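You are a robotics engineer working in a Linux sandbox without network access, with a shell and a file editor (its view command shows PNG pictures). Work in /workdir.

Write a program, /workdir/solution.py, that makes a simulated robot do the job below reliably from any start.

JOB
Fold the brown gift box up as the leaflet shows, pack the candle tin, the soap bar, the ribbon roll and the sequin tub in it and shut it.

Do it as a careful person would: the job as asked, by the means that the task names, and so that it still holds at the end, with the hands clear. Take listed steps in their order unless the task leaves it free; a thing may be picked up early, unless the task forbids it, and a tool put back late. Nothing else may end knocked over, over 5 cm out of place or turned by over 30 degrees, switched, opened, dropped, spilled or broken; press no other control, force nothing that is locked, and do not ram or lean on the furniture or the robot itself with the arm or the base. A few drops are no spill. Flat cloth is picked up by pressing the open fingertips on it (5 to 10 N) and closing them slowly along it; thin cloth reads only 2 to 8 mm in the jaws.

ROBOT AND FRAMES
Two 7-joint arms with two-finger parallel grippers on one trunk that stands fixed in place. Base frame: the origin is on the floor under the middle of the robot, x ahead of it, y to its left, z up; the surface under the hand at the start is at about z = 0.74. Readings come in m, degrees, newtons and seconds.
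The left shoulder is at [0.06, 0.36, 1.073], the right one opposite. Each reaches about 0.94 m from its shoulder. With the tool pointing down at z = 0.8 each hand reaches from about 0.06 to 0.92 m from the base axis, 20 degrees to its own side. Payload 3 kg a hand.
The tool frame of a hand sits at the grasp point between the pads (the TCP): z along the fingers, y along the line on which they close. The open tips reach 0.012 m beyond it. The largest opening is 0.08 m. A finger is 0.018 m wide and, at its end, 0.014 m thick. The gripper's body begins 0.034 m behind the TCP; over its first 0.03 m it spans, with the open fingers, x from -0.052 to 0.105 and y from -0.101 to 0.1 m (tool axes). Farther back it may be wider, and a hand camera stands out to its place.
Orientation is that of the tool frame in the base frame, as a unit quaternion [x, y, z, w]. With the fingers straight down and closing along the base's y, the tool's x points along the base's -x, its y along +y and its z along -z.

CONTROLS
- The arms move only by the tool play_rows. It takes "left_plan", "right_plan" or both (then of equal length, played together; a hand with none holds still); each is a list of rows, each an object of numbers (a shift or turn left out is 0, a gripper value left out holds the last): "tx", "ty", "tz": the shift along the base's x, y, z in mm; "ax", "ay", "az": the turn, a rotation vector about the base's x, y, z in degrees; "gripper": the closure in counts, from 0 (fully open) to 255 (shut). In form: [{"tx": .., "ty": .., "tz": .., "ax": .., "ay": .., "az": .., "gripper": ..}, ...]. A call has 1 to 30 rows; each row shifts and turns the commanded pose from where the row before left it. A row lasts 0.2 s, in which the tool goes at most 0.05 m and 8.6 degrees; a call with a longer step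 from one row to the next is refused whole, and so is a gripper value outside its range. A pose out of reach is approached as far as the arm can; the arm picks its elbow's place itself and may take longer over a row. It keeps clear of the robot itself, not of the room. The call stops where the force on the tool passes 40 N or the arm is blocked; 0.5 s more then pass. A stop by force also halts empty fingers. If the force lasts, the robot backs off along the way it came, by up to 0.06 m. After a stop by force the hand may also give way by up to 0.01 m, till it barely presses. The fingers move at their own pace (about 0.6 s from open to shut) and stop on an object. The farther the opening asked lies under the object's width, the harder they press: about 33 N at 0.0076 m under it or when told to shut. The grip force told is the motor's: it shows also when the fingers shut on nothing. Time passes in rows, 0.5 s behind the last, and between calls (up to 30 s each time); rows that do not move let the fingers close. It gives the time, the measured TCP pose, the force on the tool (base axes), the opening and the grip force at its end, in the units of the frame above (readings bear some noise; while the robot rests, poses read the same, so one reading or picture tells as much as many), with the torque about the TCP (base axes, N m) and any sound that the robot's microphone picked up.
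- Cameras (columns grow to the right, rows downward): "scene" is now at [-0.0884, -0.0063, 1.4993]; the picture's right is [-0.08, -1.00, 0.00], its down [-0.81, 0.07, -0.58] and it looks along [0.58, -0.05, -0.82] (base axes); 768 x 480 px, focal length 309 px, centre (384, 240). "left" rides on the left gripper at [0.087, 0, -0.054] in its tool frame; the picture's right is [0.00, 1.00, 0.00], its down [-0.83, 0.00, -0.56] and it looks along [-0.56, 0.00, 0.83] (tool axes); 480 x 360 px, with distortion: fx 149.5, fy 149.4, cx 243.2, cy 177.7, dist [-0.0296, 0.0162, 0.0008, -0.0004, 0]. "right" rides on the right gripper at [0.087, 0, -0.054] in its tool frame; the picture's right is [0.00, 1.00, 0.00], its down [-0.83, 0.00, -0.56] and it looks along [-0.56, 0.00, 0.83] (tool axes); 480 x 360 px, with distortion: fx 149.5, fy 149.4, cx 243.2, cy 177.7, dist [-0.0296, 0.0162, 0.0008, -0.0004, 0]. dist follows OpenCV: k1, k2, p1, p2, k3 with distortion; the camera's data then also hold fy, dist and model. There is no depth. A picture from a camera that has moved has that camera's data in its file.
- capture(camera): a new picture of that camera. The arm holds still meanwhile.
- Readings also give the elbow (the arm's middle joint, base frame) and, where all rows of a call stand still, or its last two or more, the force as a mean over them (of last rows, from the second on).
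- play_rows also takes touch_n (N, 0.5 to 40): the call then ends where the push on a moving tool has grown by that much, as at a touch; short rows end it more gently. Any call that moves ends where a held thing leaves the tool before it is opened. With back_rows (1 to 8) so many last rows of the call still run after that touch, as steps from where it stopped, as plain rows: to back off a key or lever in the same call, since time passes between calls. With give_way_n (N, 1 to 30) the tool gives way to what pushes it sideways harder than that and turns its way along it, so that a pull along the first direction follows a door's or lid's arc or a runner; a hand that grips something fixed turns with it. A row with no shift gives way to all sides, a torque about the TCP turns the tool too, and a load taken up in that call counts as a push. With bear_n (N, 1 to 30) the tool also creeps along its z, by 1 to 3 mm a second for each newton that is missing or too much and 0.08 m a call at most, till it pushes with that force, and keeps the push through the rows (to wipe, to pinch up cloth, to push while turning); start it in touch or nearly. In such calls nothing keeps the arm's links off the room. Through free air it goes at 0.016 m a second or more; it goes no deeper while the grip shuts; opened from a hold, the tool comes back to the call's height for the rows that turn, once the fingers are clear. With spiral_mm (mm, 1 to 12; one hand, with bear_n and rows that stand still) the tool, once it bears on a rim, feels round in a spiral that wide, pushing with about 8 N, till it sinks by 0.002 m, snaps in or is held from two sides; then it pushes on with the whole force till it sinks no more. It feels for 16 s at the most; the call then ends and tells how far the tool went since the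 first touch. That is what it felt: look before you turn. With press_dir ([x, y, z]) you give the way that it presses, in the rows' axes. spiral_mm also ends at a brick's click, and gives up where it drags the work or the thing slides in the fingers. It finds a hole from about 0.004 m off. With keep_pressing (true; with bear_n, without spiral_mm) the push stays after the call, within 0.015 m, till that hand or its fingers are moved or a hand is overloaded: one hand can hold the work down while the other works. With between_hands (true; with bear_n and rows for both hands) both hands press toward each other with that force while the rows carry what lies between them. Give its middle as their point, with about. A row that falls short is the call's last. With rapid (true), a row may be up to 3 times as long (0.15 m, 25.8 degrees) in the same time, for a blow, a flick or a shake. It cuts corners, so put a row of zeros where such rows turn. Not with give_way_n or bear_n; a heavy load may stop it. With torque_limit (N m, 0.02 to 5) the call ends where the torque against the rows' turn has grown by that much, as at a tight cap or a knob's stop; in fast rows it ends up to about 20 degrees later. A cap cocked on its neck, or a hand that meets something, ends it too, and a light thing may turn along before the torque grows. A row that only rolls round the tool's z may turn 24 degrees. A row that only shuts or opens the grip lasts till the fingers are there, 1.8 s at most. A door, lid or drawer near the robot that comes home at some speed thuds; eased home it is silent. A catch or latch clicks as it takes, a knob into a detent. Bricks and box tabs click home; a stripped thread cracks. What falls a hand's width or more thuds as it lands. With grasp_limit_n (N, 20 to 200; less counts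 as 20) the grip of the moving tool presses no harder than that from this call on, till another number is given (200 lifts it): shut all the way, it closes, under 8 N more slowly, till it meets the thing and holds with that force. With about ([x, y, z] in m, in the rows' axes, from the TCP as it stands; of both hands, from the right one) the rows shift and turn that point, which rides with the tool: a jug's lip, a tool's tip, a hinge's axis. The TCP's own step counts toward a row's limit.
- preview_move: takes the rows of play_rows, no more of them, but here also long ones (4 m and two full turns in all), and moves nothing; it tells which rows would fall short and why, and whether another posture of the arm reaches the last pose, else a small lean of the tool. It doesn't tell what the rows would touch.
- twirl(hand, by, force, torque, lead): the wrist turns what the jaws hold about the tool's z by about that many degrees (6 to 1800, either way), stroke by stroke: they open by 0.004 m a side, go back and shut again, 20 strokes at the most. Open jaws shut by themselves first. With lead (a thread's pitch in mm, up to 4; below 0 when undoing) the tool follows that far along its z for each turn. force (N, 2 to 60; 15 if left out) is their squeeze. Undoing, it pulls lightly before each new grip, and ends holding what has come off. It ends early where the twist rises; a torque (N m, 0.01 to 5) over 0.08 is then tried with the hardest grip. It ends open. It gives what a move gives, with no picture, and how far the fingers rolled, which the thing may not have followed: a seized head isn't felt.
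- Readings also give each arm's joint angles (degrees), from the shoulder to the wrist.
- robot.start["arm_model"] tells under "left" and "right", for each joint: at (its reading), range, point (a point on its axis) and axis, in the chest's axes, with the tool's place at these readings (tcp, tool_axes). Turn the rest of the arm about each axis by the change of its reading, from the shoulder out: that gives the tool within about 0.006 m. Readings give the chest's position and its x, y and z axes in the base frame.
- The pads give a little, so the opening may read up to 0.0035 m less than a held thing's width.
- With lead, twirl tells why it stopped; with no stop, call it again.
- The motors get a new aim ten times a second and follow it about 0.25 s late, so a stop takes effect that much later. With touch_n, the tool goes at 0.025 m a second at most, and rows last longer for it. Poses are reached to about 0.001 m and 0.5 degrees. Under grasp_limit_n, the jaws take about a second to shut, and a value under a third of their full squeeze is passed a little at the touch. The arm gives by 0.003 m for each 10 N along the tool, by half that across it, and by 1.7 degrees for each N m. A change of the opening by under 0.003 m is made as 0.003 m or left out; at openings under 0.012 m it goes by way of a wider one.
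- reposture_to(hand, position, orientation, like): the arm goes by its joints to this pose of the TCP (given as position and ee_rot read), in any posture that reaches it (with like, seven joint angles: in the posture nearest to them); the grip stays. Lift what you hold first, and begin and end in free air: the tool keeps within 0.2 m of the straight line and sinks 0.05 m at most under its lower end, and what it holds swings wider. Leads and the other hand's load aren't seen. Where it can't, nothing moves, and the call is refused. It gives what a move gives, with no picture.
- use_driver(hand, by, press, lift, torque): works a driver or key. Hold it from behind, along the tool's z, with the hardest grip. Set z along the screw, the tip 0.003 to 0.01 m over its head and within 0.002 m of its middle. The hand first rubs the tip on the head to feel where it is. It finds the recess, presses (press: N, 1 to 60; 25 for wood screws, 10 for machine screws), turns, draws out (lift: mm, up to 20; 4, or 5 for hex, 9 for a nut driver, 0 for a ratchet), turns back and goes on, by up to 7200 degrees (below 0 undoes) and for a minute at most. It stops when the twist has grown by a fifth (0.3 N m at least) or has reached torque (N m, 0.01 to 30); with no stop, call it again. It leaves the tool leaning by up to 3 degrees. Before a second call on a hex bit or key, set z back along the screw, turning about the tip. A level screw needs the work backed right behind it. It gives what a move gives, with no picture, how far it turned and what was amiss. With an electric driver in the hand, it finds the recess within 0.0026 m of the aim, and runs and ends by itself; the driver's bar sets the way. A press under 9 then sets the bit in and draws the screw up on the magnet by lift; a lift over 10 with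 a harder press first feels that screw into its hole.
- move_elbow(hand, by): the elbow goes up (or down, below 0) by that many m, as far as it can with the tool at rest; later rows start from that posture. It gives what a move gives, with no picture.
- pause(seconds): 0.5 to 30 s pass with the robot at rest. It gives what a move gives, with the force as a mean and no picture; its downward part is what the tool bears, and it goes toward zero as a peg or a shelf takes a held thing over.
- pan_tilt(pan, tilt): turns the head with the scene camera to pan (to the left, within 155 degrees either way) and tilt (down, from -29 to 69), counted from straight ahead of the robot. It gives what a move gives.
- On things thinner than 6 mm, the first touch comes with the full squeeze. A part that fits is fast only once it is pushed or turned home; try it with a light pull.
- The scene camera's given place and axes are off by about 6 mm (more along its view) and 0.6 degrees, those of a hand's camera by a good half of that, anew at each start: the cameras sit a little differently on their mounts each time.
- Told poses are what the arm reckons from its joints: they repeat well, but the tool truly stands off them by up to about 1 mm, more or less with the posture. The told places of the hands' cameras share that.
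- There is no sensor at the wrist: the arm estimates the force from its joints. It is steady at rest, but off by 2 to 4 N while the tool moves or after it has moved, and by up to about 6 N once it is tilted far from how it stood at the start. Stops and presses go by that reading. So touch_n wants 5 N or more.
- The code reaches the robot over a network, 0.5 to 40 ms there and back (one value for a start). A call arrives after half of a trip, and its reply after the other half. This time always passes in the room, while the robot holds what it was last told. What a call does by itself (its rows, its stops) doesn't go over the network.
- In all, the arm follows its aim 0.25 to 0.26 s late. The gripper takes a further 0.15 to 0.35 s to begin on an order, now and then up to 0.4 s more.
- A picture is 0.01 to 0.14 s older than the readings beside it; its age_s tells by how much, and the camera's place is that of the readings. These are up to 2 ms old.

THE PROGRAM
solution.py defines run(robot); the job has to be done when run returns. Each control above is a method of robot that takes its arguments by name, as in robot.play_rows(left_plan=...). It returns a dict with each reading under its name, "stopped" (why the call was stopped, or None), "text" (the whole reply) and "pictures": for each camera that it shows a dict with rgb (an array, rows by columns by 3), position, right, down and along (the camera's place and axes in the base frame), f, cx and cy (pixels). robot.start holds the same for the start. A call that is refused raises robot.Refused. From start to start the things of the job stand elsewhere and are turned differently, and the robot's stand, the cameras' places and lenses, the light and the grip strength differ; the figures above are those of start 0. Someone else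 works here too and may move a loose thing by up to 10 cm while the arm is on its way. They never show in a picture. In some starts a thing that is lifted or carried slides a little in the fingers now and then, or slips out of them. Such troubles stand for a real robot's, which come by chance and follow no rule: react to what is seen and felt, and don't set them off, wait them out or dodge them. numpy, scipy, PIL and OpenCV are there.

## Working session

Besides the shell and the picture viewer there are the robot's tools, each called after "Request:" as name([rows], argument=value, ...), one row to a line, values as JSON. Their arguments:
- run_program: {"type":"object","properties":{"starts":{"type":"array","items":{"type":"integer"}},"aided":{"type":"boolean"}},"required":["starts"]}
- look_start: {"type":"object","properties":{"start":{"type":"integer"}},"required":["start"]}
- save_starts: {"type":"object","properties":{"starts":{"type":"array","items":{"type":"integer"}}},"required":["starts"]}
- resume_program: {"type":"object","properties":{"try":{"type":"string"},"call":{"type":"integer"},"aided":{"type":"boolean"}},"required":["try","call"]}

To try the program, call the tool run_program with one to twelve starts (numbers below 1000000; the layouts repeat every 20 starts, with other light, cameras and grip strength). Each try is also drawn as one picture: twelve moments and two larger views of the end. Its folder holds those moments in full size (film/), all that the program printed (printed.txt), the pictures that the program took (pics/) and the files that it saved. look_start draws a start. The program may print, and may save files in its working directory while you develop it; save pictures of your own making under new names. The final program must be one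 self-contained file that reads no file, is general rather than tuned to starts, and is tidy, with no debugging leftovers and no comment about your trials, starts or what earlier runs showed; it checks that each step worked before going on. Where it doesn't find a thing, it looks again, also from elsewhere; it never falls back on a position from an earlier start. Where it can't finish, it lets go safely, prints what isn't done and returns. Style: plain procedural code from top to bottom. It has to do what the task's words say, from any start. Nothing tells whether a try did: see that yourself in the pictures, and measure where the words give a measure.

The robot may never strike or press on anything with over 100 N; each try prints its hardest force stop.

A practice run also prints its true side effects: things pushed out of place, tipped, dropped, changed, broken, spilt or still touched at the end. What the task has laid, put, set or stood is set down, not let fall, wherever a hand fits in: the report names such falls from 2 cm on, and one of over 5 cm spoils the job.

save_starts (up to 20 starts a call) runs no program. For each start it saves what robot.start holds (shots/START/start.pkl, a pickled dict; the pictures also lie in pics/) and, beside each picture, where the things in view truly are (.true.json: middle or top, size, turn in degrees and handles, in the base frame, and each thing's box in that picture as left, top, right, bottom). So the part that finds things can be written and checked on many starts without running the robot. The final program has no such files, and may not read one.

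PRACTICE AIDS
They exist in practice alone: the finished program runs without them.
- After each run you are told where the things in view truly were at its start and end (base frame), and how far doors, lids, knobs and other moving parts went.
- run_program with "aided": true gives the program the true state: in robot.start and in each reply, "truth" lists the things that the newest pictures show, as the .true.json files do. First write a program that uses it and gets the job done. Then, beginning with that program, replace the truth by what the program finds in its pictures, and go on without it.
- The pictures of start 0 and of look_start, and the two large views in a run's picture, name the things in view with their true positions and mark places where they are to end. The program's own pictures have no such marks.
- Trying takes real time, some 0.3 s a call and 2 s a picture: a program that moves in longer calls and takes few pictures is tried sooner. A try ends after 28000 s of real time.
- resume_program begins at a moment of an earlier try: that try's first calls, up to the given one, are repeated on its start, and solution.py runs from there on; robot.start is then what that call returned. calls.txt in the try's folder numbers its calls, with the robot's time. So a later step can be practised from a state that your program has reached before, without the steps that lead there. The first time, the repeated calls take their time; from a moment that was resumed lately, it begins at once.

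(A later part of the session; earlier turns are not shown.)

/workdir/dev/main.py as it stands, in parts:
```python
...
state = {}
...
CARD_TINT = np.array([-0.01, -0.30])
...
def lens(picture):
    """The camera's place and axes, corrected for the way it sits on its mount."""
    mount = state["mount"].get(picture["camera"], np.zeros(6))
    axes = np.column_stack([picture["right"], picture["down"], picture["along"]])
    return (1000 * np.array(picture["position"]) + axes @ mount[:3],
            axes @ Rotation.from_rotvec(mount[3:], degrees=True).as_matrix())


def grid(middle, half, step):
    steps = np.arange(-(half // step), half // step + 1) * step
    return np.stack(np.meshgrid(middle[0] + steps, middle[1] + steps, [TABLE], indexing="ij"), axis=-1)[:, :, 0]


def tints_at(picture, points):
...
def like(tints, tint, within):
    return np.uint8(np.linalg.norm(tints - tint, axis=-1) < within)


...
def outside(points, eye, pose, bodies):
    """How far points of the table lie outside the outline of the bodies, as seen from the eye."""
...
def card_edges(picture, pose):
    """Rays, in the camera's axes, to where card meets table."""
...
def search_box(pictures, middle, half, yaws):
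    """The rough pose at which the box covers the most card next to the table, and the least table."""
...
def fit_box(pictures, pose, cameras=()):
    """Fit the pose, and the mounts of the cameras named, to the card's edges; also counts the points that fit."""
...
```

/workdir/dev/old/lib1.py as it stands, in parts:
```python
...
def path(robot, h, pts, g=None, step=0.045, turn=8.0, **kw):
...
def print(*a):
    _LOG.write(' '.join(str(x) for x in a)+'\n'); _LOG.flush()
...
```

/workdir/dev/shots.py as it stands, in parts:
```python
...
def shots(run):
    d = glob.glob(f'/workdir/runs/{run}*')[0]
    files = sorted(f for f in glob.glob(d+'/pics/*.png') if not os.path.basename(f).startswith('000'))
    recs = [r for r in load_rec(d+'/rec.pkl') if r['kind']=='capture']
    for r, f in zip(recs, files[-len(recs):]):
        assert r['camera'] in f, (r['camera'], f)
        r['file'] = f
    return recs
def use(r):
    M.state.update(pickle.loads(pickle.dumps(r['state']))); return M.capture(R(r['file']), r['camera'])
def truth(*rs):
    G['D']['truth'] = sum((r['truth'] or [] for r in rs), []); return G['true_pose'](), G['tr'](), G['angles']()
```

Request:
run_program(starts=[100,101,102,103,104,105,106,107,109,110])

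```text
start 100: the program ran to its end; ended at 281 s after 157 calls; force stops 7, the hardest at 67 N; side effects: none; picture: runs/082_start100/film.png
truly, at the start (base frame, m): brown gift box middle [0.424, -0.176, 0.741], turned 0.0 degrees; candle tin middle [0.391, -0.443, 0.753], turned -52.0 degrees; brown gift box inside top [0.424, -0.175, 0.743], turned 0.0 degrees; soap bar middle [0.513, -0.528, 0.752], turned -93.0 degrees; ribbon roll middle [0.441, 0.303, 0.75], turned -176.0 degrees; sequin tub middle [0.361, 0.258, 0.752], turned 78.0 degrees; brown gift box lid middle [0.425, 0.055, 0.741], turned to 0.0 degrees (shut 90.0, open 0.0); brown gift box right lid wing middle [0.538, 0.058, 0.741], turned to 0.0 degrees (shut 90.0, open 0.0); brown gift box lid flap middle [0.426, 0.164, 0.741], turned to 0.0 degrees (shut 90.0, open 0.0); brown gift box back wall middle [0.425, -0.058, 0.741], turned to -0.0 degrees (shut 90.0, open 0.0); brown gift box right back ear middle [0.548, -0.059, 0.741], turned to 0.0 degrees (shut 90.0, open 0.0); brown gift box left lid wing middle [0.312, 0.059, 0.741], turned to 0.0 degrees (shut 90.0, open 0.0); brown gift box inner wall middle [0.423, -0.354, 0.741], turned to -0.0 degrees (shut 90.0, open 0.0); brown gift box wall top middle [0.423, -0.324, 0.741], turned to -0.0 degrees (shut 90.0, open 0.0); brown gift box front wall middle [0.423, -0.294, 0.741], turned to -0.0 degrees (shut 90.0, open 0.0); brown gift box left front ear middle [0.3, -0.293, 0.741], turned to -0.0 degrees (shut 90.0, open 0.0)
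truly, at the end (base frame, m): brown gift box middle [0.332, 0.218, 0.742], turned 3.0 degrees; candle tin middle [0.391, -0.443, 0.753], turned -52.0 degrees; brown gift box inside top [0.332, 0.22, 0.743], turned 3.0 degrees; soap bar middle [0.513, -0.528, 0.752], turned -93.0 degrees; ribbon roll middle [0.447, 0.544, 0.75], turned 170.0 degrees; sequin tub middle [0.334, 0.603, 0.752], turned 76.0 degrees; brown gift box right side middle [0.455, 0.224, 0.742], turned to 0.0 degrees (shut 90.0, open 0.0); brown gift box inner wall middle [0.34, 0.04, 0.742], turned to -0.0 degrees (shut 90.0, open 0.0); brown gift box wall top middle [0.339, 0.07, 0.742], turned to -0.0 degrees (shut 90.0, open 0.0); brown gift box right back ear middle [0.449, 0.341, 0.742], turned to 0.0 degrees (shut 90.0, open 0.0); brown gift box back wall middle [0.326, 0.336, 0.742], turned to -0.0 degrees (shut 90.0, open 0.0); brown gift box front wall middle [0.337, 0.1, 0.742], turned to -0.0 degrees (shut 90.0, open 0.0); brown gift box right front ear middle [0.46, 0.106, 0.742], turned to 0.0 degrees (shut 90.0, open 0.0); brown gift box left side middle [0.209, 0.212, 0.742], turned to 0.1 degrees (shut 90.0, open 0.0); brown gift box left front ear middle [0.215, 0.095, 0.742], turned to -0.0 degrees (shut 90.0, open 0.0); brown gift box left back ear middle [0.204, 0.33, 0.742], turned to 0.0 degrees (shut 90.0, open 0.0)
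truly, parts that move: brown gift box lid turns from 90 (shut) to 0 (open) degrees: 0 at the start, 0 to 0 on the way, -0 at the end; brown gift box right lid wing turns from 90 (shut) to 0 (open) degrees: 0 at the start, 0 to 0 on the way, 0 at the end; brown gift box lid flap turns from 90 (shut) to 0 (open) degrees: 0 at the start, 0 to 0 on the way, 0 at the end; brown gift box back wall turns from 90 (shut) to 0 (open) degrees: -0 at the start, -0 to -0 on the way, -0 at the end; brown gift box right back ear turns from 90 (shut) to 0 (open) degrees: 0 at the start, 0 to 0 on the way, 0 at the end; brown gift box left lid wing turns from 90 (shut) to 0 (open) degrees: 0 at the start, 0 to 0 on the way, 0 at the end; brown gift box inner wall turns from 90 (shut) to 0 (open) degrees: -0 at the start, -0 to -0 on the way, -0 at the end; brown gift box wall top turns from 90 (shut) to 0 (open) degrees: -0 at the start, -0 to -0 on the way, -0 at the end
Could not slide the box square: a hand met something. Not done: slide the box square; fold the far side up; fold the near side up; fold the front ears in; fold the front wall up and roll it over; fold the back ears in; fold the near wing in; fold the far wing in; fold the flap in; fold the back wall up; pack the candle tin; pack the soap bar; pack the ribbon roll; pack the sequin tub; shut the lid

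start 101: the program ran to its end; ended at 953 s after 534 calls; force stops 0; side effects: none; picture: runs/082_start101/film.png
truly, at the start (base frame, m): brown gift box middle [0.529, 0.07, 0.741], turned 15.0 degrees; candle tin middle [0.473, -0.188, 0.753], turned 94.0 degrees; brown gift box inside top [0.528, 0.072, 0.743], turned 15.0 degrees; soap bar middle [0.637, -0.334, 0.752], turned 155.0 degrees; ribbon roll middle [0.722, 0.493, 0.75], turned 40.0 degrees; sequin tub middle [0.443, 0.503, 0.752], turned 44.0 degrees; brown gift box wall top middle [0.567, -0.073, 0.741], turned to -0.0 degrees (shut 90.0, open 0.0); brown gift box front wall middle [0.559, -0.044, 0.741], turned to -0.0 degrees (shut 90.0, open 0.0); brown gift box inner wall middle [0.574, -0.101, 0.741], turned to -0.0 degrees (shut 90.0, open 0.0); brown gift box left front ear middle [0.44, -0.075, 0.741], turned to -0.0 degrees (shut 90.0, open 0.0); brown gift box lid flap middle [0.442, 0.399, 0.741], turned to 0.0 degrees (shut 90.0, open 0.0); brown gift box lid middle [0.469, 0.294, 0.741], turned to 0.0 degrees (shut 90.0, open 0.0); brown gift box right lid wing middle [0.578, 0.326, 0.741], turned to 0.0 degrees (shut 90.0, open 0.0); brown gift box left side middle [0.41, 0.039, 0.741], turned to 0.0 degrees (shut 90.0, open 0.0); brown gift box right front ear middle [0.678, -0.012, 0.741], turned to -0.0 degrees (shut 90.0, open 0.0); brown gift box left lid wing middle [0.36, 0.268, 0.741], turned to 0.0 degrees (shut 90.0, open 0.0)
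truly, at the end (base frame, m): brown gift box wall top middle [0.445, -0.11, 0.794], turned to 90.6 degrees (shut 90.0, open 0.0); brown gift box front wall middle [0.445, -0.113, 0.768], turned to 89.5 degrees (shut 90.0, open 0.0); brown gift box inner wall middle [0.445, -0.106, 0.768], turned to 88.6 degrees (shut 90.0, open 0.0); brown gift box lid middle [0.444, -0.014, 0.793], turned to 93.4 degrees (shut 90.0, open 0.0); brown gift box right side middle [0.541, -0.02, 0.768], turned to 89.9 degrees (shut 90.0, open 0.0); brown gift box left side middle [0.348, -0.022, 0.768], turned to 91.3 degrees (shut 90.0, open 0.0); brown gift box back wall middle [0.443, 0.071, 0.768], turned to 87.7 degrees (shut 90.0, open 0.0); gift box leaflet middle [0.834, 0.061, 0.873], turned -87.0 degrees
truly, parts that move: brown gift box wall top turns from 90 (shut) to 0 (open) degrees: -0 at the start, -0 to 97.8 on the way, 90.6 at the end; brown gift box front wall turns from 90 (shut) to 0 (open) degrees: -0 at the start, -0 to 89.9 on the way, 89.5 at the end; brown gift box inner wall turns from 90 (shut) to 0 (open) degrees: -0 at the start, -0 to 108.8 on the way, 88.6 at the end; brown gift box left front ear turns from 90 (shut) to 0 (open) degrees: -0 at the start, -70.2 to 156.6 on the way, 89.6 at the end; brown gift box lid flap turns from 90 (shut) to 0 (open) degrees: 0 at the start, 0 to 133.2 on the way, 86.4 at the end; brown gift box lid turns from 90 (shut) to 0 (open) degrees: 0 at the start, -1.1 to 93.4 on the way, 93.4 at the end; brown gift box right lid wing turns from 90 (shut) to 0 (open) degrees: 0 at the start, 0 to 161.1 on the way, 89.7 at the end; brown gift box left side turns from 90 (shut) to 0 (open) degrees: 0 at the start, -0.3 to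 158.4 on the way, 91.3 at the end
The box is folded, packed and shut.

start 102: the program ran to its end; ended at 988 s after 557 calls; force stops 0; side effects: none; picture: runs/082_start102/film.png
truly, at the start (base frame, m): brown gift box middle [0.493, 0.062, 0.741], turned 149.0 degrees; candle tin middle [0.646, -0.44, 0.753], turned 39.0 degrees; brown gift box inside top [0.493, 0.06, 0.743], turned 149.0 degrees; soap bar middle [0.425, -0.457, 0.752], turned -109.0 degrees; ribbon roll middle [0.559, 0.32, 0.75], turned -39.0 degrees; sequin tub middle [0.451, 0.365, 0.752], turned 15.0 degrees; brown gift box inner wall middle [0.586, 0.213, 0.741], turned to -0.0 degrees (shut 90.0, open 0.0); brown gift box wall top middle [0.57, 0.188, 0.741], turned to -0.0 degrees (shut 90.0, open 0.0); brown gift box left back ear middle [0.538, -0.103, 0.741], turned to 0.0 degrees (shut 90.0, open 0.0); brown gift box front wall middle [0.555, 0.163, 0.741], turned to -0.0 degrees (shut 90.0, open 0.0); brown gift box left lid wing middle [0.468, -0.198, 0.741], turned to 0.0 degrees (shut 90.0, open 0.0); brown gift box right front ear middle [0.449, 0.226, 0.741], turned to 0.0 degrees (shut 90.0, open 0.0); brown gift box left front ear middle [0.66, 0.098, 0.741], turned to -0.0 degrees (shut 90.0, open 0.0); brown gift box left side middle [0.599, -0.002, 0.741], turned to -0.0 degrees (shut 90.0, open 0.0); brown gift box back wall middle [0.432, -0.04, 0.741], turned to -0.0 degrees (shut 90.0, open 0.0); brown gift box lid middle [0.373, -0.136, 0.741], turned to 0.0 degrees (shut 90.0, open 0.0)
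truly, at the end (base frame, m): brown gift box wall top middle [0.447, 0.114, 0.795], turned to 89.8 degrees (shut 90.0, open 0.0); brown gift box front wall middle [0.447, 0.117, 0.768], turned to 89.5 degrees (shut 90.0, open 0.0); brown gift box inner wall middle [0.447, 0.11, 0.768], turned to 89.4 degrees (shut 90.0, open 0.0); brown gift box lid flap middle [0.447, 0.106, 0.769], turned to 86.3 degrees (shut 90.0, open 0.0); brown gift box lid middle [0.444, 0.018, 0.793], turned to 93.5 degrees (shut 90.0, open 0.0); brown gift box left side middle [0.54, 0.022, 0.768], turned to 90.3 degrees (shut 90.0, open 0.0); brown gift box right lid wing middle [0.352, 0.025, 0.772], turned to 90.0 degrees (shut 90.0, open 0.0); brown gift box right side middle [0.348, 0.029, 0.768], turned to 90.2 degrees (shut 90.0, open 0.0); brown gift box back wall middle [0.441, -0.067, 0.768], turned to 87.7 degrees (shut 90.0, open 0.0)
truly, parts that move: brown gift box inner wall turns from 90 (shut) to 0 (open) degrees: -0 at the start, -0 to 109.2 on the way, 89.4 at the end; brown gift box wall top turns from 90 (shut) to 0 (open) degrees: -0 at the start, -0 to 97.2 on the way, 89.8 at the end; brown gift box left back ear turns from 90 (shut) to 0 (open) degrees: 0 at the start, -69.2 to 159.6 on the way, 89.9 at the end; brown gift box front wall turns from 90 (shut) to 0 (open) degrees: -0 at the start, -0 to 89.9 on the way, 89.5 at the end; brown gift box left lid wing turns from 90 (shut) to 0 (open) degrees: 0 at the start, 0 to 160.1 on the way, 90 at the end; brown gift box right front ear turns from 90 (shut) to 0 (open) degrees: 0 at the start, -68.5 to 156.8 on the way, 89.6 at the end; brown gift box left front ear turns from 90 (shut) to 0 (open) degrees: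 -0 at the start, -69.2 to 155 on the way, 89.6 at the end; brown gift box left side turns from 90 (shut) to 0 (open) degrees: -0 at the start, -0 to 158.1 on the way, 90.3 at the end
The box is folded, packed and shut.

start 103: the program ran to its end; ended at 959 s after 521 calls; force stops 0; side effects: none; picture: runs/082_start103/film.png
truly, at the start (base frame, m): brown gift box middle [0.538, -0.103, 0.741], turned 10.0 degrees; candle tin middle [0.487, -0.379, 0.753], turned 166.0 degrees; brown gift box inside top [0.538, -0.102, 0.743], turned 10.0 degrees; soap bar middle [0.622, -0.403, 0.752], turned 83.0 degrees; ribbon roll middle [0.357, 0.384, 0.75], turned -165.0 degrees; sequin tub middle [0.349, 0.255, 0.752], turned 162.0 degrees; brown gift box right lid wing middle [0.61, 0.147, 0.741], turned to 0.0 degrees (shut 90.0, open 0.0); brown gift box lid middle [0.499, 0.125, 0.741], turned to 0.0 degrees (shut 90.0, open 0.0); brown gift box lid flap middle [0.481, 0.232, 0.741], turned to 0.0 degrees (shut 90.0, open 0.0); brown gift box left front ear middle [0.437, -0.24, 0.741], turned to -0.0 degrees (shut 90.0, open 0.0); brown gift box inner wall middle [0.568, -0.278, 0.741], turned to -0.0 degrees (shut 90.0, open 0.0); brown gift box wall top middle [0.563, -0.249, 0.741], turned to -0.0 degrees (shut 90.0, open 0.0); brown gift box front wall middle [0.558, -0.22, 0.741], turned to -0.0 degrees (shut 90.0, open 0.0); brown gift box right back ear middle [0.64, 0.033, 0.741], turned to 0.0 degrees (shut 90.0, open 0.0); brown gift box back wall middle [0.518, 0.013, 0.741], turned to -0.0 degrees (shut 90.0, open 0.0); brown gift box left side middle [0.417, -0.124, 0.741], turned to 0.0 degrees (shut 90.0, open 0.0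)
truly, at the end (base frame, m): brown gift box wall top middle [0.406, -0.102, 0.795], turned to 89.5 degrees (shut 90.0, open 0.0); brown gift box front wall middle [0.406, -0.105, 0.768], turned to 89.5 degrees (shut 90.0, open 0.0); brown gift box inner wall middle [0.406, -0.098, 0.768], turned to 89.7 degrees (shut 90.0, open 0.0); brown gift box lid flap middle [0.406, -0.093, 0.769], turned to 86.4 degrees (shut 90.0, open 0.0); brown gift box lid middle [0.404, -0.006, 0.793], turned to 93.3 degrees (shut 90.0, open 0.0); brown gift box left lid wing middle [0.312, -0.01, 0.772], turned to 89.8 degrees (shut 90.0, open 0.0); brown gift box right side middle [0.501, -0.012, 0.768], turned to 90.6 degrees (shut 90.0, open 0.0); brown gift box left side middle [0.308, -0.014, 0.768], turned to 90.0 degrees (shut 90.0, open 0.0); brown gift box back wall middle [0.403, 0.08, 0.768], turned to 87.7 degrees (shut 90.0, open 0.0); gift box leaflet middle [0.805, -0.041, 0.873], turned -85.0 degrees
truly, parts that move: brown gift box right lid wing turns from 90 (shut) to 0 (open) degrees: 0 at the start, 0 to 161.9 on the way, 90.4 at the end; brown gift box lid turns from 90 (shut) to 0 (open) degrees: 0 at the start, -1.2 to 93.3 on the way, 93.3 at the end; brown gift box lid flap turns from 90 (shut) to 0 (open) degrees: 0 at the start, 0 to 135.2 on the way, 86.4 at the end; brown gift box left front ear turns from 90 (shut) to 0 (open) degrees: -0 at the start, -68.2 to 157.7 on the way, 89.6 at the end; brown gift box inner wall turns from 90 (shut) to 0 (open) degrees: -0 at the start, -0 to 109 on the way, 89.7 at the end; brown gift box wall top turns from 90 (shut) to 0 (open) degrees: -0 at the start, -0 to 97.3 on the way, 89.5 at the end; brown gift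 box front wall turns from 90 (shut) to 0 (open) degrees: -0 at the start, -0 to 90 on the way, 89.5 at the end; brown gift box right back ear turns from 90 (shut) to 0 (open) degrees: 0 at the start, -68.1 to 160 on the way, 89.5 at the end
The box is folded, packed and shut.

start 104: the program ran to its end; ended at 978 s after 535 calls; force stops 0; side effects: none; picture: runs/082_start104/film.png
truly, at the start (base frame, m): brown gift box middle [0.457, 0.023, 0.741], turned -7.0 degrees; candle tin middle [0.36, -0.366, 0.753], turned -93.0 degrees; brown gift box inside top [0.457, 0.025, 0.743], turned -7.0 degrees; soap bar middle [0.526, -0.313, 0.752], turned 30.0 degrees; ribbon roll middle [0.61, 0.442, 0.75], turned 130.0 degrees; sequin tub middle [0.311, 0.468, 0.752], turned -167.0 degrees; brown gift box lid middle [0.485, 0.253, 0.741], turned to 0.0 degrees (shut 90.0, open 0.0); brown gift box left lid wing middle [0.373, 0.27, 0.741], turned to 0.0 degrees (shut 90.0, open 0.0); brown gift box lid flap middle [0.498, 0.361, 0.741], turned to 0.0 degrees (shut 90.0, open 0.0); brown gift box back wall middle [0.471, 0.141, 0.741], turned to -0.0 degrees (shut 90.0, open 0.0); brown gift box right lid wing middle [0.597, 0.243, 0.741], turned to 0.0 degrees (shut 90.0, open 0.0); brown gift box right front ear middle [0.565, -0.108, 0.741], turned to -0.0 degrees (shut 90.0, open 0.0); brown gift box left back ear middle [0.349, 0.155, 0.741], turned to 0.0 degrees (shut 90.0, open 0.0); gift box leaflet middle [0.731, -0.039, 0.873], turned -95.0 degrees; brown gift box inner wall middle [0.435, -0.153, 0.741], turned to -0.0 degrees (shut 90.0, open 0.0); brown gift box wall top middle [0.439, -0.124, 0.741], turned to -0.0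 degrees (shut 90.0, open 0.0)
truly, at the end (base frame, m): brown gift box wall top middle [0.346, -0.097, 0.795], turned to 88.5 degrees (shut 90.0, open 0.0); brown gift box front wall middle [0.346, -0.1, 0.768], turned to 89.5 degrees (shut 90.0, open 0.0); brown gift box inner wall middle [0.346, -0.093, 0.769], turned to 90.7 degrees (shut 90.0, open 0.0); brown gift box lid flap middle [0.346, -0.089, 0.771], turned to 86.9 degrees (shut 90.0, open 0.0); brown gift box lid middle [0.346, -0.002, 0.794], turned to 92.9 degrees (shut 90.0, open 0.0); brown gift box right side middle [0.443, -0.009, 0.768], turned to 90.0 degrees (shut 90.0, open 0.0); brown gift box left lid wing middle [0.254, -0.005, 0.773], turned to 89.1 degrees (shut 90.0, open 0.0); brown gift box left side middle [0.25, -0.008, 0.768], turned to 90.6 degrees (shut 90.0, open 0.0); brown gift box back wall middle [0.347, 0.084, 0.768], turned to 87.6 degrees (shut 90.0, open 0.0); gift box leaflet middle [0.731, -0.039, 0.873], turned -95.0 degrees
truly, parts that move: brown gift box lid turns from 90 (shut) to 0 (open) degrees: 0 at the start, -1.1 to 92.9 on the way, 92.9 at the end; brown gift box left lid wing turns from 90 (shut) to 0 (open) degrees: 0 at the start, 0 to 160.5 on the way, 89.1 at the end; brown gift box lid flap turns from 90 (shut) to 0 (open) degrees: 0 at the start, 0 to 136.7 on the way, 86.9 at the end; brown gift box back wall turns from 90 (shut) to 0 (open) degrees: -0 at the start, -0.5 to 90.5 on the way, 87.6 at the end; brown gift box right lid wing turns from 90 (shut) to 0 (open) degrees: 0 at the start, 0 to 161.4 on the way, 90.1 at the end; brown gift box right front ear turns from 90 (shut) to 0 (open) degrees: -0 at the start, -69.4 to 157.3 on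 the way, 89.6 at the end; brown gift box left back ear turns from 90 (shut) to 0 (open) degrees: 0 at the start, -71.8 to 158.9 on the way, 89.5 at the end; brown gift box inner wall turns from 90 (shut) to 0 (open) degrees: -0 at the start, -0 to 109 on the way, 90.7 at the end
The box is folded, packed and shut.

start 105: the program ran to its end; ended at 927 s after 529 calls; force stops 0; side effects: none; picture: runs/082_start105/film.png
truly, at the start (base frame, m): brown gift box middle [0.616, 0.009, 0.741], turned 7.0 degrees; candle tin middle [0.635, -0.414, 0.753], turned -136.0 degrees; brown gift box inside top [0.616, 0.011, 0.743], turned 7.0 degrees; soap bar middle [0.65, -0.315, 0.752], turned 157.0 degrees; ribbon roll middle [0.73, 0.382, 0.75], turned 144.0 degrees; sequin tub middle [0.745, 0.465, 0.752], turned 106.0 degrees; brown gift box lid flap middle [0.576, 0.347, 0.741], turned to 0.0 degrees (shut 90.0, open 0.0); brown gift box lid middle [0.588, 0.239, 0.741], turned to 0.0 degrees (shut 90.0, open 0.0); brown gift box left front ear middle [0.508, -0.122, 0.741], turned to -0.0 degrees (shut 90.0, open 0.0); brown gift box right lid wing middle [0.7, 0.256, 0.741], turned to 0.0 degrees (shut 90.0, open 0.0); brown gift box inner wall middle [0.637, -0.167, 0.741], turned to -0.0 degrees (shut 90.0, open 0.0); brown gift box wall top middle [0.634, -0.138, 0.741], turned to -0.0 degrees (shut 90.0, open 0.0); brown gift box left lid wing middle [0.476, 0.229, 0.741], turned to 0.0 degrees (shut 90.0, open 0.0); brown gift box front wall middle [0.63, -0.108, 0.741], turned to -0.0 degrees (shut 90.0, open 0.0); brown gift box back wall middle [0.602, 0.127, 0.741], turned to -0.0 degrees (shut 90.0, open 0.0); brown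 gift box left side middle [0.494, -0.005, 0.741], turned to -0.0 degrees (shut 90.0, open 0.0)
truly, at the end (base frame, m): brown gift box wall top middle [0.593, -0.145, 0.795], turned to 89.8 degrees (shut 90.0, open 0.0); brown gift box front wall middle [0.593, -0.149, 0.768], turned to 89.5 degrees (shut 90.0, open 0.0); brown gift box inner wall middle [0.593, -0.141, 0.768], turned to 89.4 degrees (shut 90.0, open 0.0); brown gift box lid flap middle [0.593, -0.137, 0.769], turned to 86.4 degrees (shut 90.0, open 0.0); brown gift box lid middle [0.593, -0.05, 0.793], turned to 93.4 degrees (shut 90.0, open 0.0); brown gift box right side middle [0.689, -0.057, 0.768], turned to 89.8 degrees (shut 90.0, open 0.0); brown gift box left lid wing middle [0.501, -0.053, 0.772], turned to 89.9 degrees (shut 90.0, open 0.0); brown gift box left side middle [0.496, -0.057, 0.768], turned to 90.3 degrees (shut 90.0, open 0.0); brown gift box back wall middle [0.593, 0.036, 0.768], turned to 87.7 degrees (shut 90.0, open 0.0); gift box leaflet middle [1.014, -0.064, 0.873], turned -91.0 degrees
truly, parts that move: brown gift box lid flap turns from 90 (shut) to 0 (open) degrees: 0 at the start, 0 to 133.2 on the way, 86.4 at the end; brown gift box lid turns from 90 (shut) to 0 (open) degrees: 0 at the start, -1.2 to 93.4 on the way, 93.4 at the end; brown gift box left front ear turns from 90 (shut) to 0 (open) degrees: -0 at the start, -71.8 to 156.9 on the way, 89.6 at the end; brown gift box right lid wing turns from 90 (shut) to 0 (open) degrees: 0 at the start, 0 to 161.6 on the way, 89.3 at the end; brown gift box inner wall turns from 90 (shut) to 0 (open) degrees: -0 at the start, -0 to 109.3 on the way, 89.4 at the end; brown gift box wall top turns from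 90 (shut) to 0 (open) degrees: -0 at the start, -0 to 97.2 on the way, 89.8 at the end; brown gift box left lid wing turns from 90 (shut) to 0 (open) degrees: 0 at the start, -0.4 to 163.7 on the way, 89.9 at the end; brown gift box front wall turns from 90 (shut) to 0 (open) degrees: -0 at the start, -0 to 90.5 on the way, 89.5 at the end
The box is folded, packed and shut.

start 106: the program ran to its end; ended at 1003 s after 553 calls; force stops 0; side effects: none; picture: runs/082_start106/film.png
truly, at the start (base frame, m): brown gift box middle [0.439, -0.049, 0.741], turned 28.0 degrees; candle tin middle [0.451, -0.39, 0.753], turned 109.0 degrees; brown gift box inside top [0.438, -0.047, 0.743], turned 28.0 degrees; soap bar middle [0.68, -0.324, 0.752], turned -53.0 degrees; ribbon roll middle [0.313, 0.397, 0.75], turned -170.0 degrees; sequin tub middle [0.445, 0.475, 0.752], turned -172.0 degrees; brown gift box inner wall middle [0.522, -0.206, 0.741], turned to -0.0 degrees (shut 90.0, open 0.0); brown gift box wall top middle [0.508, -0.18, 0.741], turned to -0.0 degrees (shut 90.0, open 0.0); brown gift box front wall middle [0.494, -0.153, 0.741], turned to -0.0 degrees (shut 90.0, open 0.0); brown gift box right lid wing middle [0.429, 0.212, 0.741], turned to 0.0 degrees (shut 90.0, open 0.0); brown gift box right back ear middle [0.493, 0.113, 0.741], turned to 0.0 degrees (shut 90.0, open 0.0); brown gift box left front ear middle [0.385, -0.21, 0.741], turned to -0.0 degrees (shut 90.0, open 0.0); brown gift box right front ear middle [0.603, -0.095, 0.741], turned to -0.0 degrees (shut 90.0, open 0.0); gift box leaflet middle [0.778, 0.033, 0.873], turned -76.0 degrees; brown gift box right side middle [0.548, 0.009, 0.741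], turned to 0.0 degrees (shut 90.0, open 0.0); brown gift box lid middle [0.331, 0.156, 0.741], turned to -0.0 degrees (shut 90.0, open 0.0)
truly, at the end (base frame, m): brown gift box wall top middle [0.35, -0.095, 0.795], turned to 88.9 degrees (shut 90.0, open 0.0); brown gift box front wall middle [0.35, -0.099, 0.768], turned to 89.5 degrees (shut 90.0, open 0.0); brown gift box inner wall middle [0.35, -0.091, 0.769], turned to 90.3 degrees (shut 90.0, open 0.0); brown gift box lid flap middle [0.35, -0.087, 0.771], turned to 87.0 degrees (shut 90.0, open 0.0); brown gift box lid middle [0.348, 0.0, 0.794], turned to 92.8 degrees (shut 90.0, open 0.0); brown gift box right side middle [0.445, -0.004, 0.768], turned to 90.0 degrees (shut 90.0, open 0.0); brown gift box left lid wing middle [0.256, -0.005, 0.773], turned to 89.2 degrees (shut 90.0, open 0.0); brown gift box left side middle [0.252, -0.009, 0.768], turned to 90.7 degrees (shut 90.0, open 0.0); brown gift box back wall middle [0.346, 0.086, 0.768], turned to 87.6 degrees (shut 90.0, open 0.0)
truly, parts that move: brown gift box inner wall turns from 90 (shut) to 0 (open) degrees: -0 at the start, -0 to 108.9 on the way, 90.3 at the end; brown gift box wall top turns from 90 (shut) to 0 (open) degrees: -0 at the start, -0 to 97.3 on the way, 88.9 at the end; brown gift box front wall turns from 90 (shut) to 0 (open) degrees: -0 at the start, -0 to 89.9 on the way, 89.5 at the end; brown gift box right lid wing turns from 90 (shut) to 0 (open) degrees: 0 at the start, 0 to 160.4 on the way, 90.1 at the end; brown gift box right back ear turns from 90 (shut) to 0 (open) degrees: 0 at the start, -69.2 to 157.5 on the way, 89.5 at the end; brown gift box left front ear turns from 90 (shut) to 0 (open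) degrees: -0 at the start, -70.7 to 156.1 on the way, 89.6 at the end; brown gift box right front ear turns from 90 (shut) to 0 (open) degrees: -0 at the start, -69.2 to 157.3 on the way, 89.6 at the end; brown gift box right side turns from 90 (shut) to 0 (open) degrees: 0 at the start, 0 to 158.1 on the way, 90 at the end
The box is folded, packed and shut.

start 107: the program ran to its end; ended at 1013 s after 572 calls; force stops 0; side effects: none; picture: runs/082_start107/film.png
truly, at the start (base frame, m): brown gift box middle [0.684, -0.043, 0.741], turned -18.0 degrees; candle tin middle [0.676, -0.326, 0.753], turned 0.0 degrees; brown gift box inside top [0.685, -0.041, 0.743], turned -18.0 degrees; soap bar middle [0.706, -0.418, 0.752], turned -162.0 degrees; ribbon roll middle [0.678, 0.436, 0.75], turned 160.0 degrees; sequin tub middle [0.639, 0.35, 0.752], turned 156.0 degrees; brown gift box left lid wing middle [0.648, 0.215, 0.741], turned to 0.0 degrees (shut 90.0, open 0.0); brown gift box lid middle [0.754, 0.178, 0.741], turned to 0.0 degrees (shut 90.0, open 0.0); brown gift box left back ear middle [0.602, 0.106, 0.741], turned to 0.0 degrees (shut 90.0, open 0.0); brown gift box inner wall middle [0.631, -0.212, 0.741], turned to -0.0 degrees (shut 90.0, open 0.0); brown gift box lid flap middle [0.787, 0.281, 0.741], turned to 0.0 degrees (shut 90.0, open 0.0); brown gift box wall top middle [0.64, -0.184, 0.741], turned to -0.0 degrees (shut 90.0, open 0.0); brown gift box back wall middle [0.72, 0.07, 0.741], turned to -0.0 degrees (shut 90.0, open 0.0); brown gift box left front ear middle [0.532, -0.118, 0.741], turned to -0.0 degrees (shut 90.0, open 0.0); brown gift box front wall middle [0.649, -0.156, 0.741],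 turned to -0.0 degrees (shut 90.0, open 0.0); brown gift box right lid wing middle [0.863, 0.147, 0.741], turned to 0.0 degrees (shut 90.0, open 0.0)
truly, at the end (base frame, m): brown gift box wall top middle [0.631, -0.155, 0.795], turned to 86.9 degrees (shut 90.0, open 0.0); brown gift box front wall middle [0.631, -0.158, 0.768], turned to 89.5 degrees (shut 90.0, open 0.0); brown gift box inner wall middle [0.631, -0.151, 0.769], turned to 92.3 degrees (shut 90.0, open 0.0); brown gift box lid middle [0.631, -0.059, 0.793], turned to 93.6 degrees (shut 90.0, open 0.0); brown gift box right side middle [0.727, -0.066, 0.768], turned to 90.9 degrees (shut 90.0, open 0.0); brown gift box left lid wing middle [0.539, -0.062, 0.772], turned to 89.6 degrees (shut 90.0, open 0.0); brown gift box left side middle [0.535, -0.066, 0.768], turned to 90.2 degrees (shut 90.0, open 0.0); brown gift box back wall middle [0.631, 0.026, 0.768], turned to 87.7 degrees (shut 90.0, open 0.0); gift box leaflet middle [1.02, 0.026, 0.873], turned -93.0 degrees
truly, parts that move: brown gift box left lid wing turns from 90 (shut) to 0 (open) degrees: 0 at the start, 0 to 158 on the way, 89.6 at the end; brown gift box lid turns from 90 (shut) to 0 (open) degrees: 0 at the start, -1.2 to 93.6 on the way, 93.6 at the end; brown gift box left back ear turns from 90 (shut) to 0 (open) degrees: 0 at the start, -68.1 to 158.8 on the way, 89.5 at the end; brown gift box inner wall turns from 90 (shut) to 0 (open) degrees: -0 at the start, -0 to 108.7 on the way, 92.3 at the end; brown gift box lid flap turns from 90 (shut) to 0 (open) degrees: 0 at the start, 0 to 134.3 on the way, 86.2 at the end; brown gift box wall top turns from 90 (shut) to 0 (open) degrees: -0 at the start, -0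 to 97.5 on the way, 86.9 at the end; brown gift box back wall turns from 90 (shut) to 0 (open) degrees: -0 at the start, -0.5 to 90.5 on the way, 87.7 at the end; brown gift box left front ear turns from 90 (shut) to 0 (open) degrees: -0 at the start, -68.2 to 158.6 on the way, 89.6 at the end
The box is folded, packed and shut.

start 109: the program ran to its end; ended at 1004 s after 542 calls; force stops 0; side effects: none; picture: runs/082_start109/film.png
truly, at the start (base frame, m): brown gift box middle [0.554, -0.063, 0.741], turned 167.0 degrees; candle tin middle [0.618, -0.514, 0.753], turned -13.0 degrees; brown gift box inside top [0.554, -0.065, 0.743], turned 167.0 degrees; soap bar middle [0.401, -0.49, 0.752], turned 167.0 degrees; ribbon roll middle [0.372, 0.219, 0.75], turned 139.0 degrees; sequin tub middle [0.421, 0.382, 0.752], turned -159.0 degrees; brown gift box lid flap middle [0.481, -0.395, 0.741], turned to 0.0 degrees (shut 90.0, open 0.0); brown gift box lid middle [0.504, -0.289, 0.741], turned to 0.0 degrees (shut 90.0, open 0.0); brown gift box right lid wing middle [0.393, -0.268, 0.741], turned to 0.0 degrees (shut 90.0, open 0.0); brown gift box inner wall middle [0.593, 0.11, 0.741], turned to -0.0 degrees (shut 90.0, open 0.0); brown gift box left lid wing middle [0.613, -0.317, 0.741], turned to 0.0 degrees (shut 90.0, open 0.0); brown gift box wall top middle [0.587, 0.081, 0.741], turned to -0.0 degrees (shut 90.0, open 0.0); brown gift box front wall middle [0.58, 0.052, 0.741], turned to -0.0 degrees (shut 90.0, open 0.0); brown gift box right front ear middle [0.46, 0.078, 0.741], turned to -0.0 degrees (shut 90.0, open 0.0); brown gift box back wall middle [0.529, -0.179, 0.741], turned to -0.0 degrees (shut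 90.0, open 0.0); brown gift box left front ear middle [0.7, 0.025, 0.741], turned to -0.0 degrees (shut 90.0, open 0.0)
truly, at the end (base frame, m): brown gift box wall top middle [0.399, 0.098, 0.795], turned to 89.7 degrees (shut 90.0, open 0.0); brown gift box front wall middle [0.399, 0.101, 0.768], turned to 89.5 degrees (shut 90.0, open 0.0); brown gift box inner wall middle [0.399, 0.094, 0.768], turned to 89.5 degrees (shut 90.0, open 0.0); brown gift box lid flap middle [0.399, 0.089, 0.77], turned to 86.8 degrees (shut 90.0, open 0.0); brown gift box lid middle [0.398, 0.002, 0.793], turned to 93.0 degrees (shut 90.0, open 0.0); brown gift box right lid wing middle [0.306, 0.006, 0.773], turned to 89.3 degrees (shut 90.0, open 0.0); brown gift box left side middle [0.495, 0.008, 0.768], turned to 90.1 degrees (shut 90.0, open 0.0); brown gift box right side middle [0.302, 0.01, 0.768], turned to 90.4 degrees (shut 90.0, open 0.0); brown gift box back wall middle [0.398, -0.084, 0.768], turned to 87.6 degrees (shut 90.0, open 0.0)
truly, parts that move: brown gift box lid flap turns from 90 (shut) to 0 (open) degrees: 0 at the start, 0 to 137.2 on the way, 86.8 at the end; brown gift box lid turns from 90 (shut) to 0 (open) degrees: 0 at the start, -1.1 to 93 on the way, 93 at the end; brown gift box right lid wing turns from 90 (shut) to 0 (open) degrees: 0 at the start, 0 to 158.1 on the way, 89.3 at the end; brown gift box inner wall turns from 90 (shut) to 0 (open) degrees: -0 at the start, -0 to 109.2 on the way, 89.5 at the end; brown gift box left lid wing turns from 90 (shut) to 0 (open) degrees: 0 at the start, 0 to 162.3 on the way, 90.2 at the end; brown gift box wall top turns from 90 (shut) to 0 (open) degrees: -0 at the start, -0 to 97.3 on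 the way, 89.7 at the end; brown gift box front wall turns from 90 (shut) to 0 (open) degrees: -0 at the start, -0 to 90.3 on the way, 89.5 at the end; brown gift box right front ear turns from 90 (shut) to 0 (open) degrees: -0 at the start, -68.2 to 156.1 on the way, 89.6 at the end
The box is folded, packed and shut.

start 110: the program ran to its end; ended at 1000 s after 548 calls; force stops 1, the hardest at 40 N; side effects: none; picture: runs/082_start110/film.png
truly, at the start (base frame, m): brown gift box middle [0.498, -0.01, 0.741], turned -150.0 degrees; candle tin middle [0.531, -0.422, 0.753], turned -120.0 degrees; brown gift box inside top [0.499, -0.011, 0.743], turned -150.0 degrees; soap bar middle [0.773, -0.256, 0.752], turned -167.0 degrees; ribbon roll middle [0.511, 0.392, 0.75], turned 64.0 degrees; sequin tub middle [0.388, 0.271, 0.752], turned 15.0 degrees; brown gift box lid middle [0.613, -0.21, 0.741], turned to 0.0 degrees (shut 90.0, open 0.0); brown gift box right lid wing middle [0.517, -0.269, 0.741], turned to 0.0 degrees (shut 90.0, open 0.0); brown gift box back wall middle [0.557, -0.112, 0.741], turned to -0.0 degrees (shut 90.0, open 0.0); brown gift box right back ear middle [0.45, -0.173, 0.741], turned to 0.0 degrees (shut 90.0, open 0.0); brown gift box lid flap middle [0.667, -0.305, 0.741], turned to 0.0 degrees (shut 90.0, open 0.0); brown gift box left lid wing middle [0.713, -0.158, 0.741], turned to 0.0 degrees (shut 90.0, open 0.0); brown gift box left back ear middle [0.663, -0.051, 0.741], turned to 0.0 degrees (shut 90.0, open 0.0); brown gift box left front ear middle [0.547, 0.153, 0.741], turned to -0.0 degrees (shut 90.0, open 0.0); gift box leaflet middle [0.845, 0.13, 0.873], turned -86.0 degrees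; brown gift box right side middle [0.391, -0.071, 0.741], turned to 0.0 degrees (shut 90.0, open 0.0)
truly, at the end (base frame, m): brown gift box middle [0.441, 0.022, 0.741], turned -179.0 degrees; brown gift box wall top middle [0.44, 0.111, 0.795], turned to 89.7 degrees (shut 90.0, open 0.0); brown gift box front wall middle [0.44, 0.114, 0.768], turned to 89.5 degrees (shut 90.0, open 0.0); brown gift box inner wall middle [0.44, 0.107, 0.768], turned to 89.5 degrees (shut 90.0, open 0.0); brown gift box lid flap middle [0.44, 0.102, 0.77], turned to 86.6 degrees (shut 90.0, open 0.0); brown gift box lid middle [0.441, 0.015, 0.793], turned to 93.2 degrees (shut 90.0, open 0.0); brown gift box left side middle [0.538, 0.023, 0.768], turned to 90.0 degrees (shut 90.0, open 0.0); brown gift box right side middle [0.345, 0.021, 0.768], turned to 91.0 degrees (shut 90.0, open 0.0); brown gift box back wall middle [0.443, -0.071, 0.768], turned to 87.7 degrees (shut 90.0, open 0.0); gift box leaflet middle [0.845, 0.13, 0.873], turned -86.0 degrees
truly, parts that move: brown gift box lid turns from 90 (shut) to 0 (open) degrees: 0 at the start, -1.1 to 93.2 on the way, 93.2 at the end; brown gift box right lid wing turns from 90 (shut) to 0 (open) degrees: 0 at the start, 0 to 157.7 on the way, 90.5 at the end; brown gift box back wall turns from 90 (shut) to 0 (open) degrees: -0 at the start, -0.4 to 90.5 on the way, 87.7 at the end; brown gift box right back ear turns from 90 (shut) to 0 (open) degrees: 0 at the start, -69.4 to 158.4 on the way, 89.5 at the end; brown gift box lid flap turns from 90 (shut) to 0 (open) degrees: 0 at the start, 0 to 137.7 on the way, 86.6 at the end; brown gift box left lid wing turns from 90 (shut) to 0 (open) degrees: 0 at the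 start, 0 to 160 on the way, 90.1 at the end; brown gift box left back ear turns from 90 (shut) to 0 (open) degrees: 0 at the start, -68.4 to 157.7 on the way, 89.5 at the end; brown gift box left front ear turns from 90 (shut) to 0 (open) degrees: -0 at the start, -68.5 to 157.4 on the way, 89.6 at the end
The box is folded, packed and shut.
```

View /workdir/runs/082_start100/film.png

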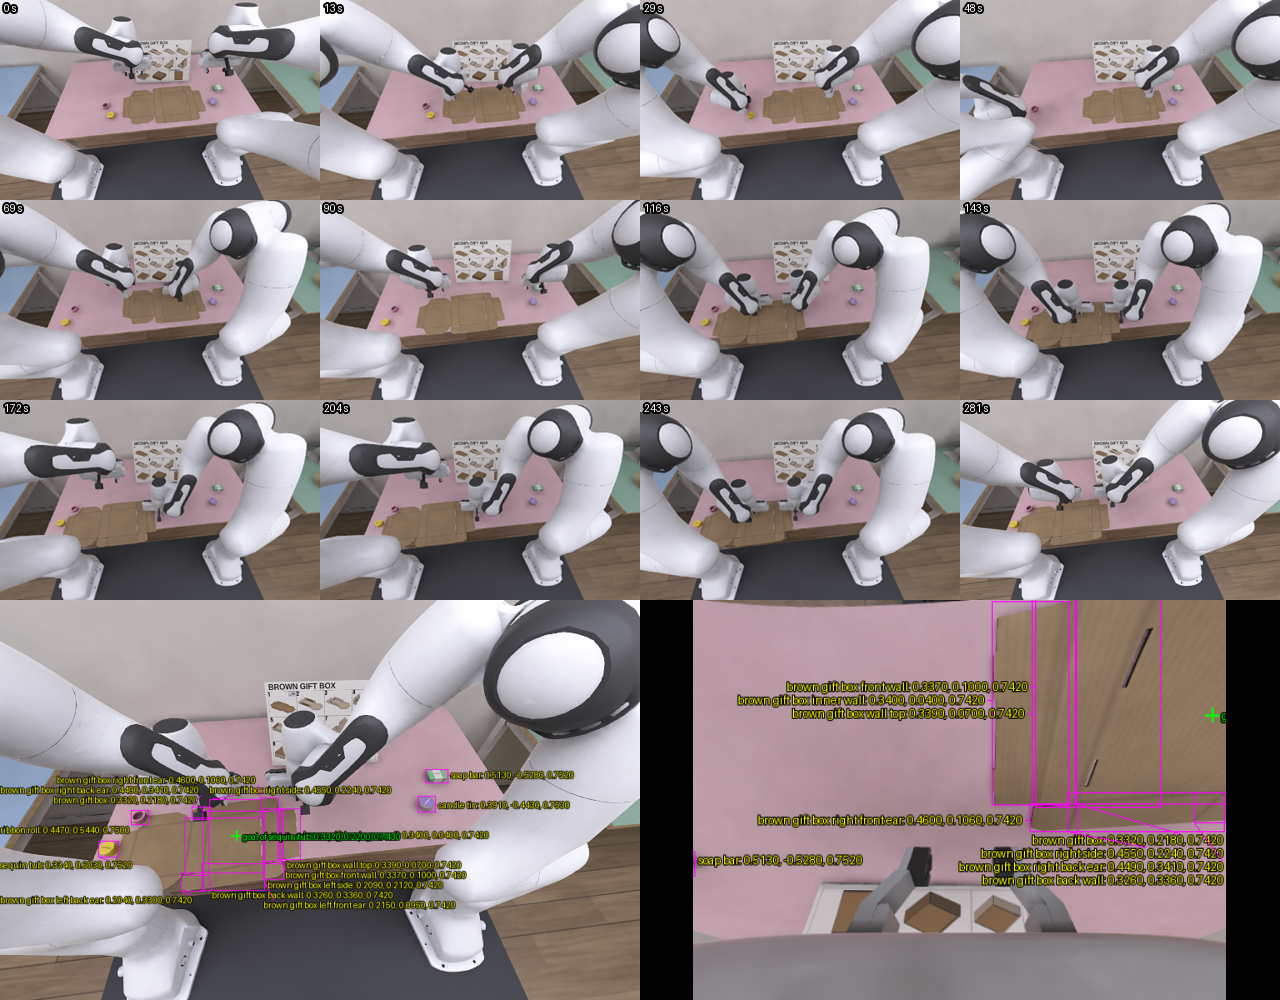

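```bash
cd /workdir && cp solution.py dev/old/v082.py; sed -n 44,75p runs/082_start100/calls.txt | cut -c1-110; ls runs/082_start100/pics/*.png | xargs -n1 basename | tr '\n' ' '
```

```text
44 62.9 s capture
45 68.9 s play_rows
46 70.5 s play_rows
47 75.2 s play_rows
48 76.7 s play_rows
49 83.2 s play_rows
50 84.3 s play_rows
51 86.0 s play_rows
52 89.9 s play_rows
53 93.7 s play_rows
54 94.4 s reposture_to
55 96.1 s reposture_to
56 96.1 s capture
57 96.2 s capture
58 102.1 s play_rows
59 103.6 s play_rows
60 108.3 s play_rows
61 109.8 s play_rows
62 116.3 s play_rows
63 118.2 s play_rows
64 120.0 s play_rows
65 124.0 s play_rows
66 126.9 s play_rows
67 127.7 s reposture_to
68 129.1 s reposture_to
69 129.1 s capture
70 129.1 s capture
71 135.4 s play_rows
72 137.0 s play_rows
73 141.5 s play_rows
74 143.0 s play_rows
75 144.4 s play_rows
000_left.png 000_right.png 000_scene.png 001_scene.png 003_left.png 004_right.png 005_scene.png 008_left.png 009_right.png 011_left.png 012_right.png 016_left.png 018_left.png 029_left.png 032_left.png 034_left.png 045_left.png 052_left.png 053_right.png 070_left.png 071_right.png 087_left.png 088_right.png 107_left.png 108_right.png 110_left.png 111_right.png 129_left.png 130_right.png 132_left.png 133_right.png 150_left.png 151_right.png 154_left.png 155_right.png 172_left.png 173_right.png 175_left.png 176_right.png 
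```

```bash
cd /workdir && cat > /tmp/v.py <<'E'
from shots import *
from main import *
from multiprocessing import Pool
def pinkshare(P,pose):
    out=[]
    for p in P:
        pts=grid(pose,400,6); t=tints_at(p,pts); ins=outside(pts,lens(p)[0],pose,state['bodies'].values())<-4
        out.append((like(t,0,0.11)[ins].sum(), like(t,CARD_TINT,0.16)[ins].sum()))
    a,b=np.sum(out,axis=0); return a/(a+b)
def work(d):
    R_=[r for r in shots(os.path.basename(d)) if r['where'].startswith('track_box')]; out=[]; seen=set()
    for a,b in zip(R_,R_[1:]):
        if b['n']==a['n']+1:
            P=[use(a),use(b)]; tp=truth(a,b)[0]; key=(len(state['bodies']),'tray' in state['bodies'], b is R_[-1])
            if tp is None or key in seen: continue
            seen.add(key); res=[]
            for off in ((0,0,0),(60,-176,0),(0,160,0)):
                old=tp+off
                pose,c=max((fit_box(P,old),fit_box(P,search_box(P,old,120,old[2]+np.arange(-30,31,3)))) if any(off) else [fit_box(P,old)],key=lambda x:x[1])
                n=sum(len(card_edges(p,pose)) for p in P)
                res+=[c,100*c/n] if not any(off) or np.linalg.norm(pose-tp)>10 else [np.nan]*2
            out.append((key,res))
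    return out
if __name__=='__main__':
    with Pool(2) as pool: O=sum(pool.map(work,sorted(glob.glob('/workdir/runs/07[79]*'))),[])
    for key in sorted({o[0] for o in O}):
        A=np.array([o[1] for o in O if o[0]==key]); print(key,len(A),'right min',A[:,:2].min(0),'wrong max',np.nanmax(A[:,2:],axis=0))
E
time dev/py /tmp/v.py 2>&1 | tail -12
```

```text
(1, True, False) 11 right min [523.   36.9] wrong max [ 49.    3.3 280.   19.7]
(1, True, True) 11 right min [528.  51.] wrong max [ 54.    5.6 129.   13.4]
(3, True, False) 11 right min [726.   47.3] wrong max [ 73.    5.3 225.   11.8]
(4, False, False) 1 right min [817.   41.7] wrong max [235.   15.4 179.    8.3]
(4, True, False) 11 right min [955.   58.7] wrong max [137.    9.8 118.    8.2]
(5, False, False) 11 right min [945.   46.3] wrong max [ 90.    4.5 173.    9.6]
(5, True, False) 11 right min [1043.    59.5] wrong max [ 93.    5.7 139.    8.8]
(6, False, False) 11 right min [1414.    71.1] wrong max [678.   25.  714.   24.9]
real	1m21.333s
user	2m19.218s
sys	0m9.473s
```

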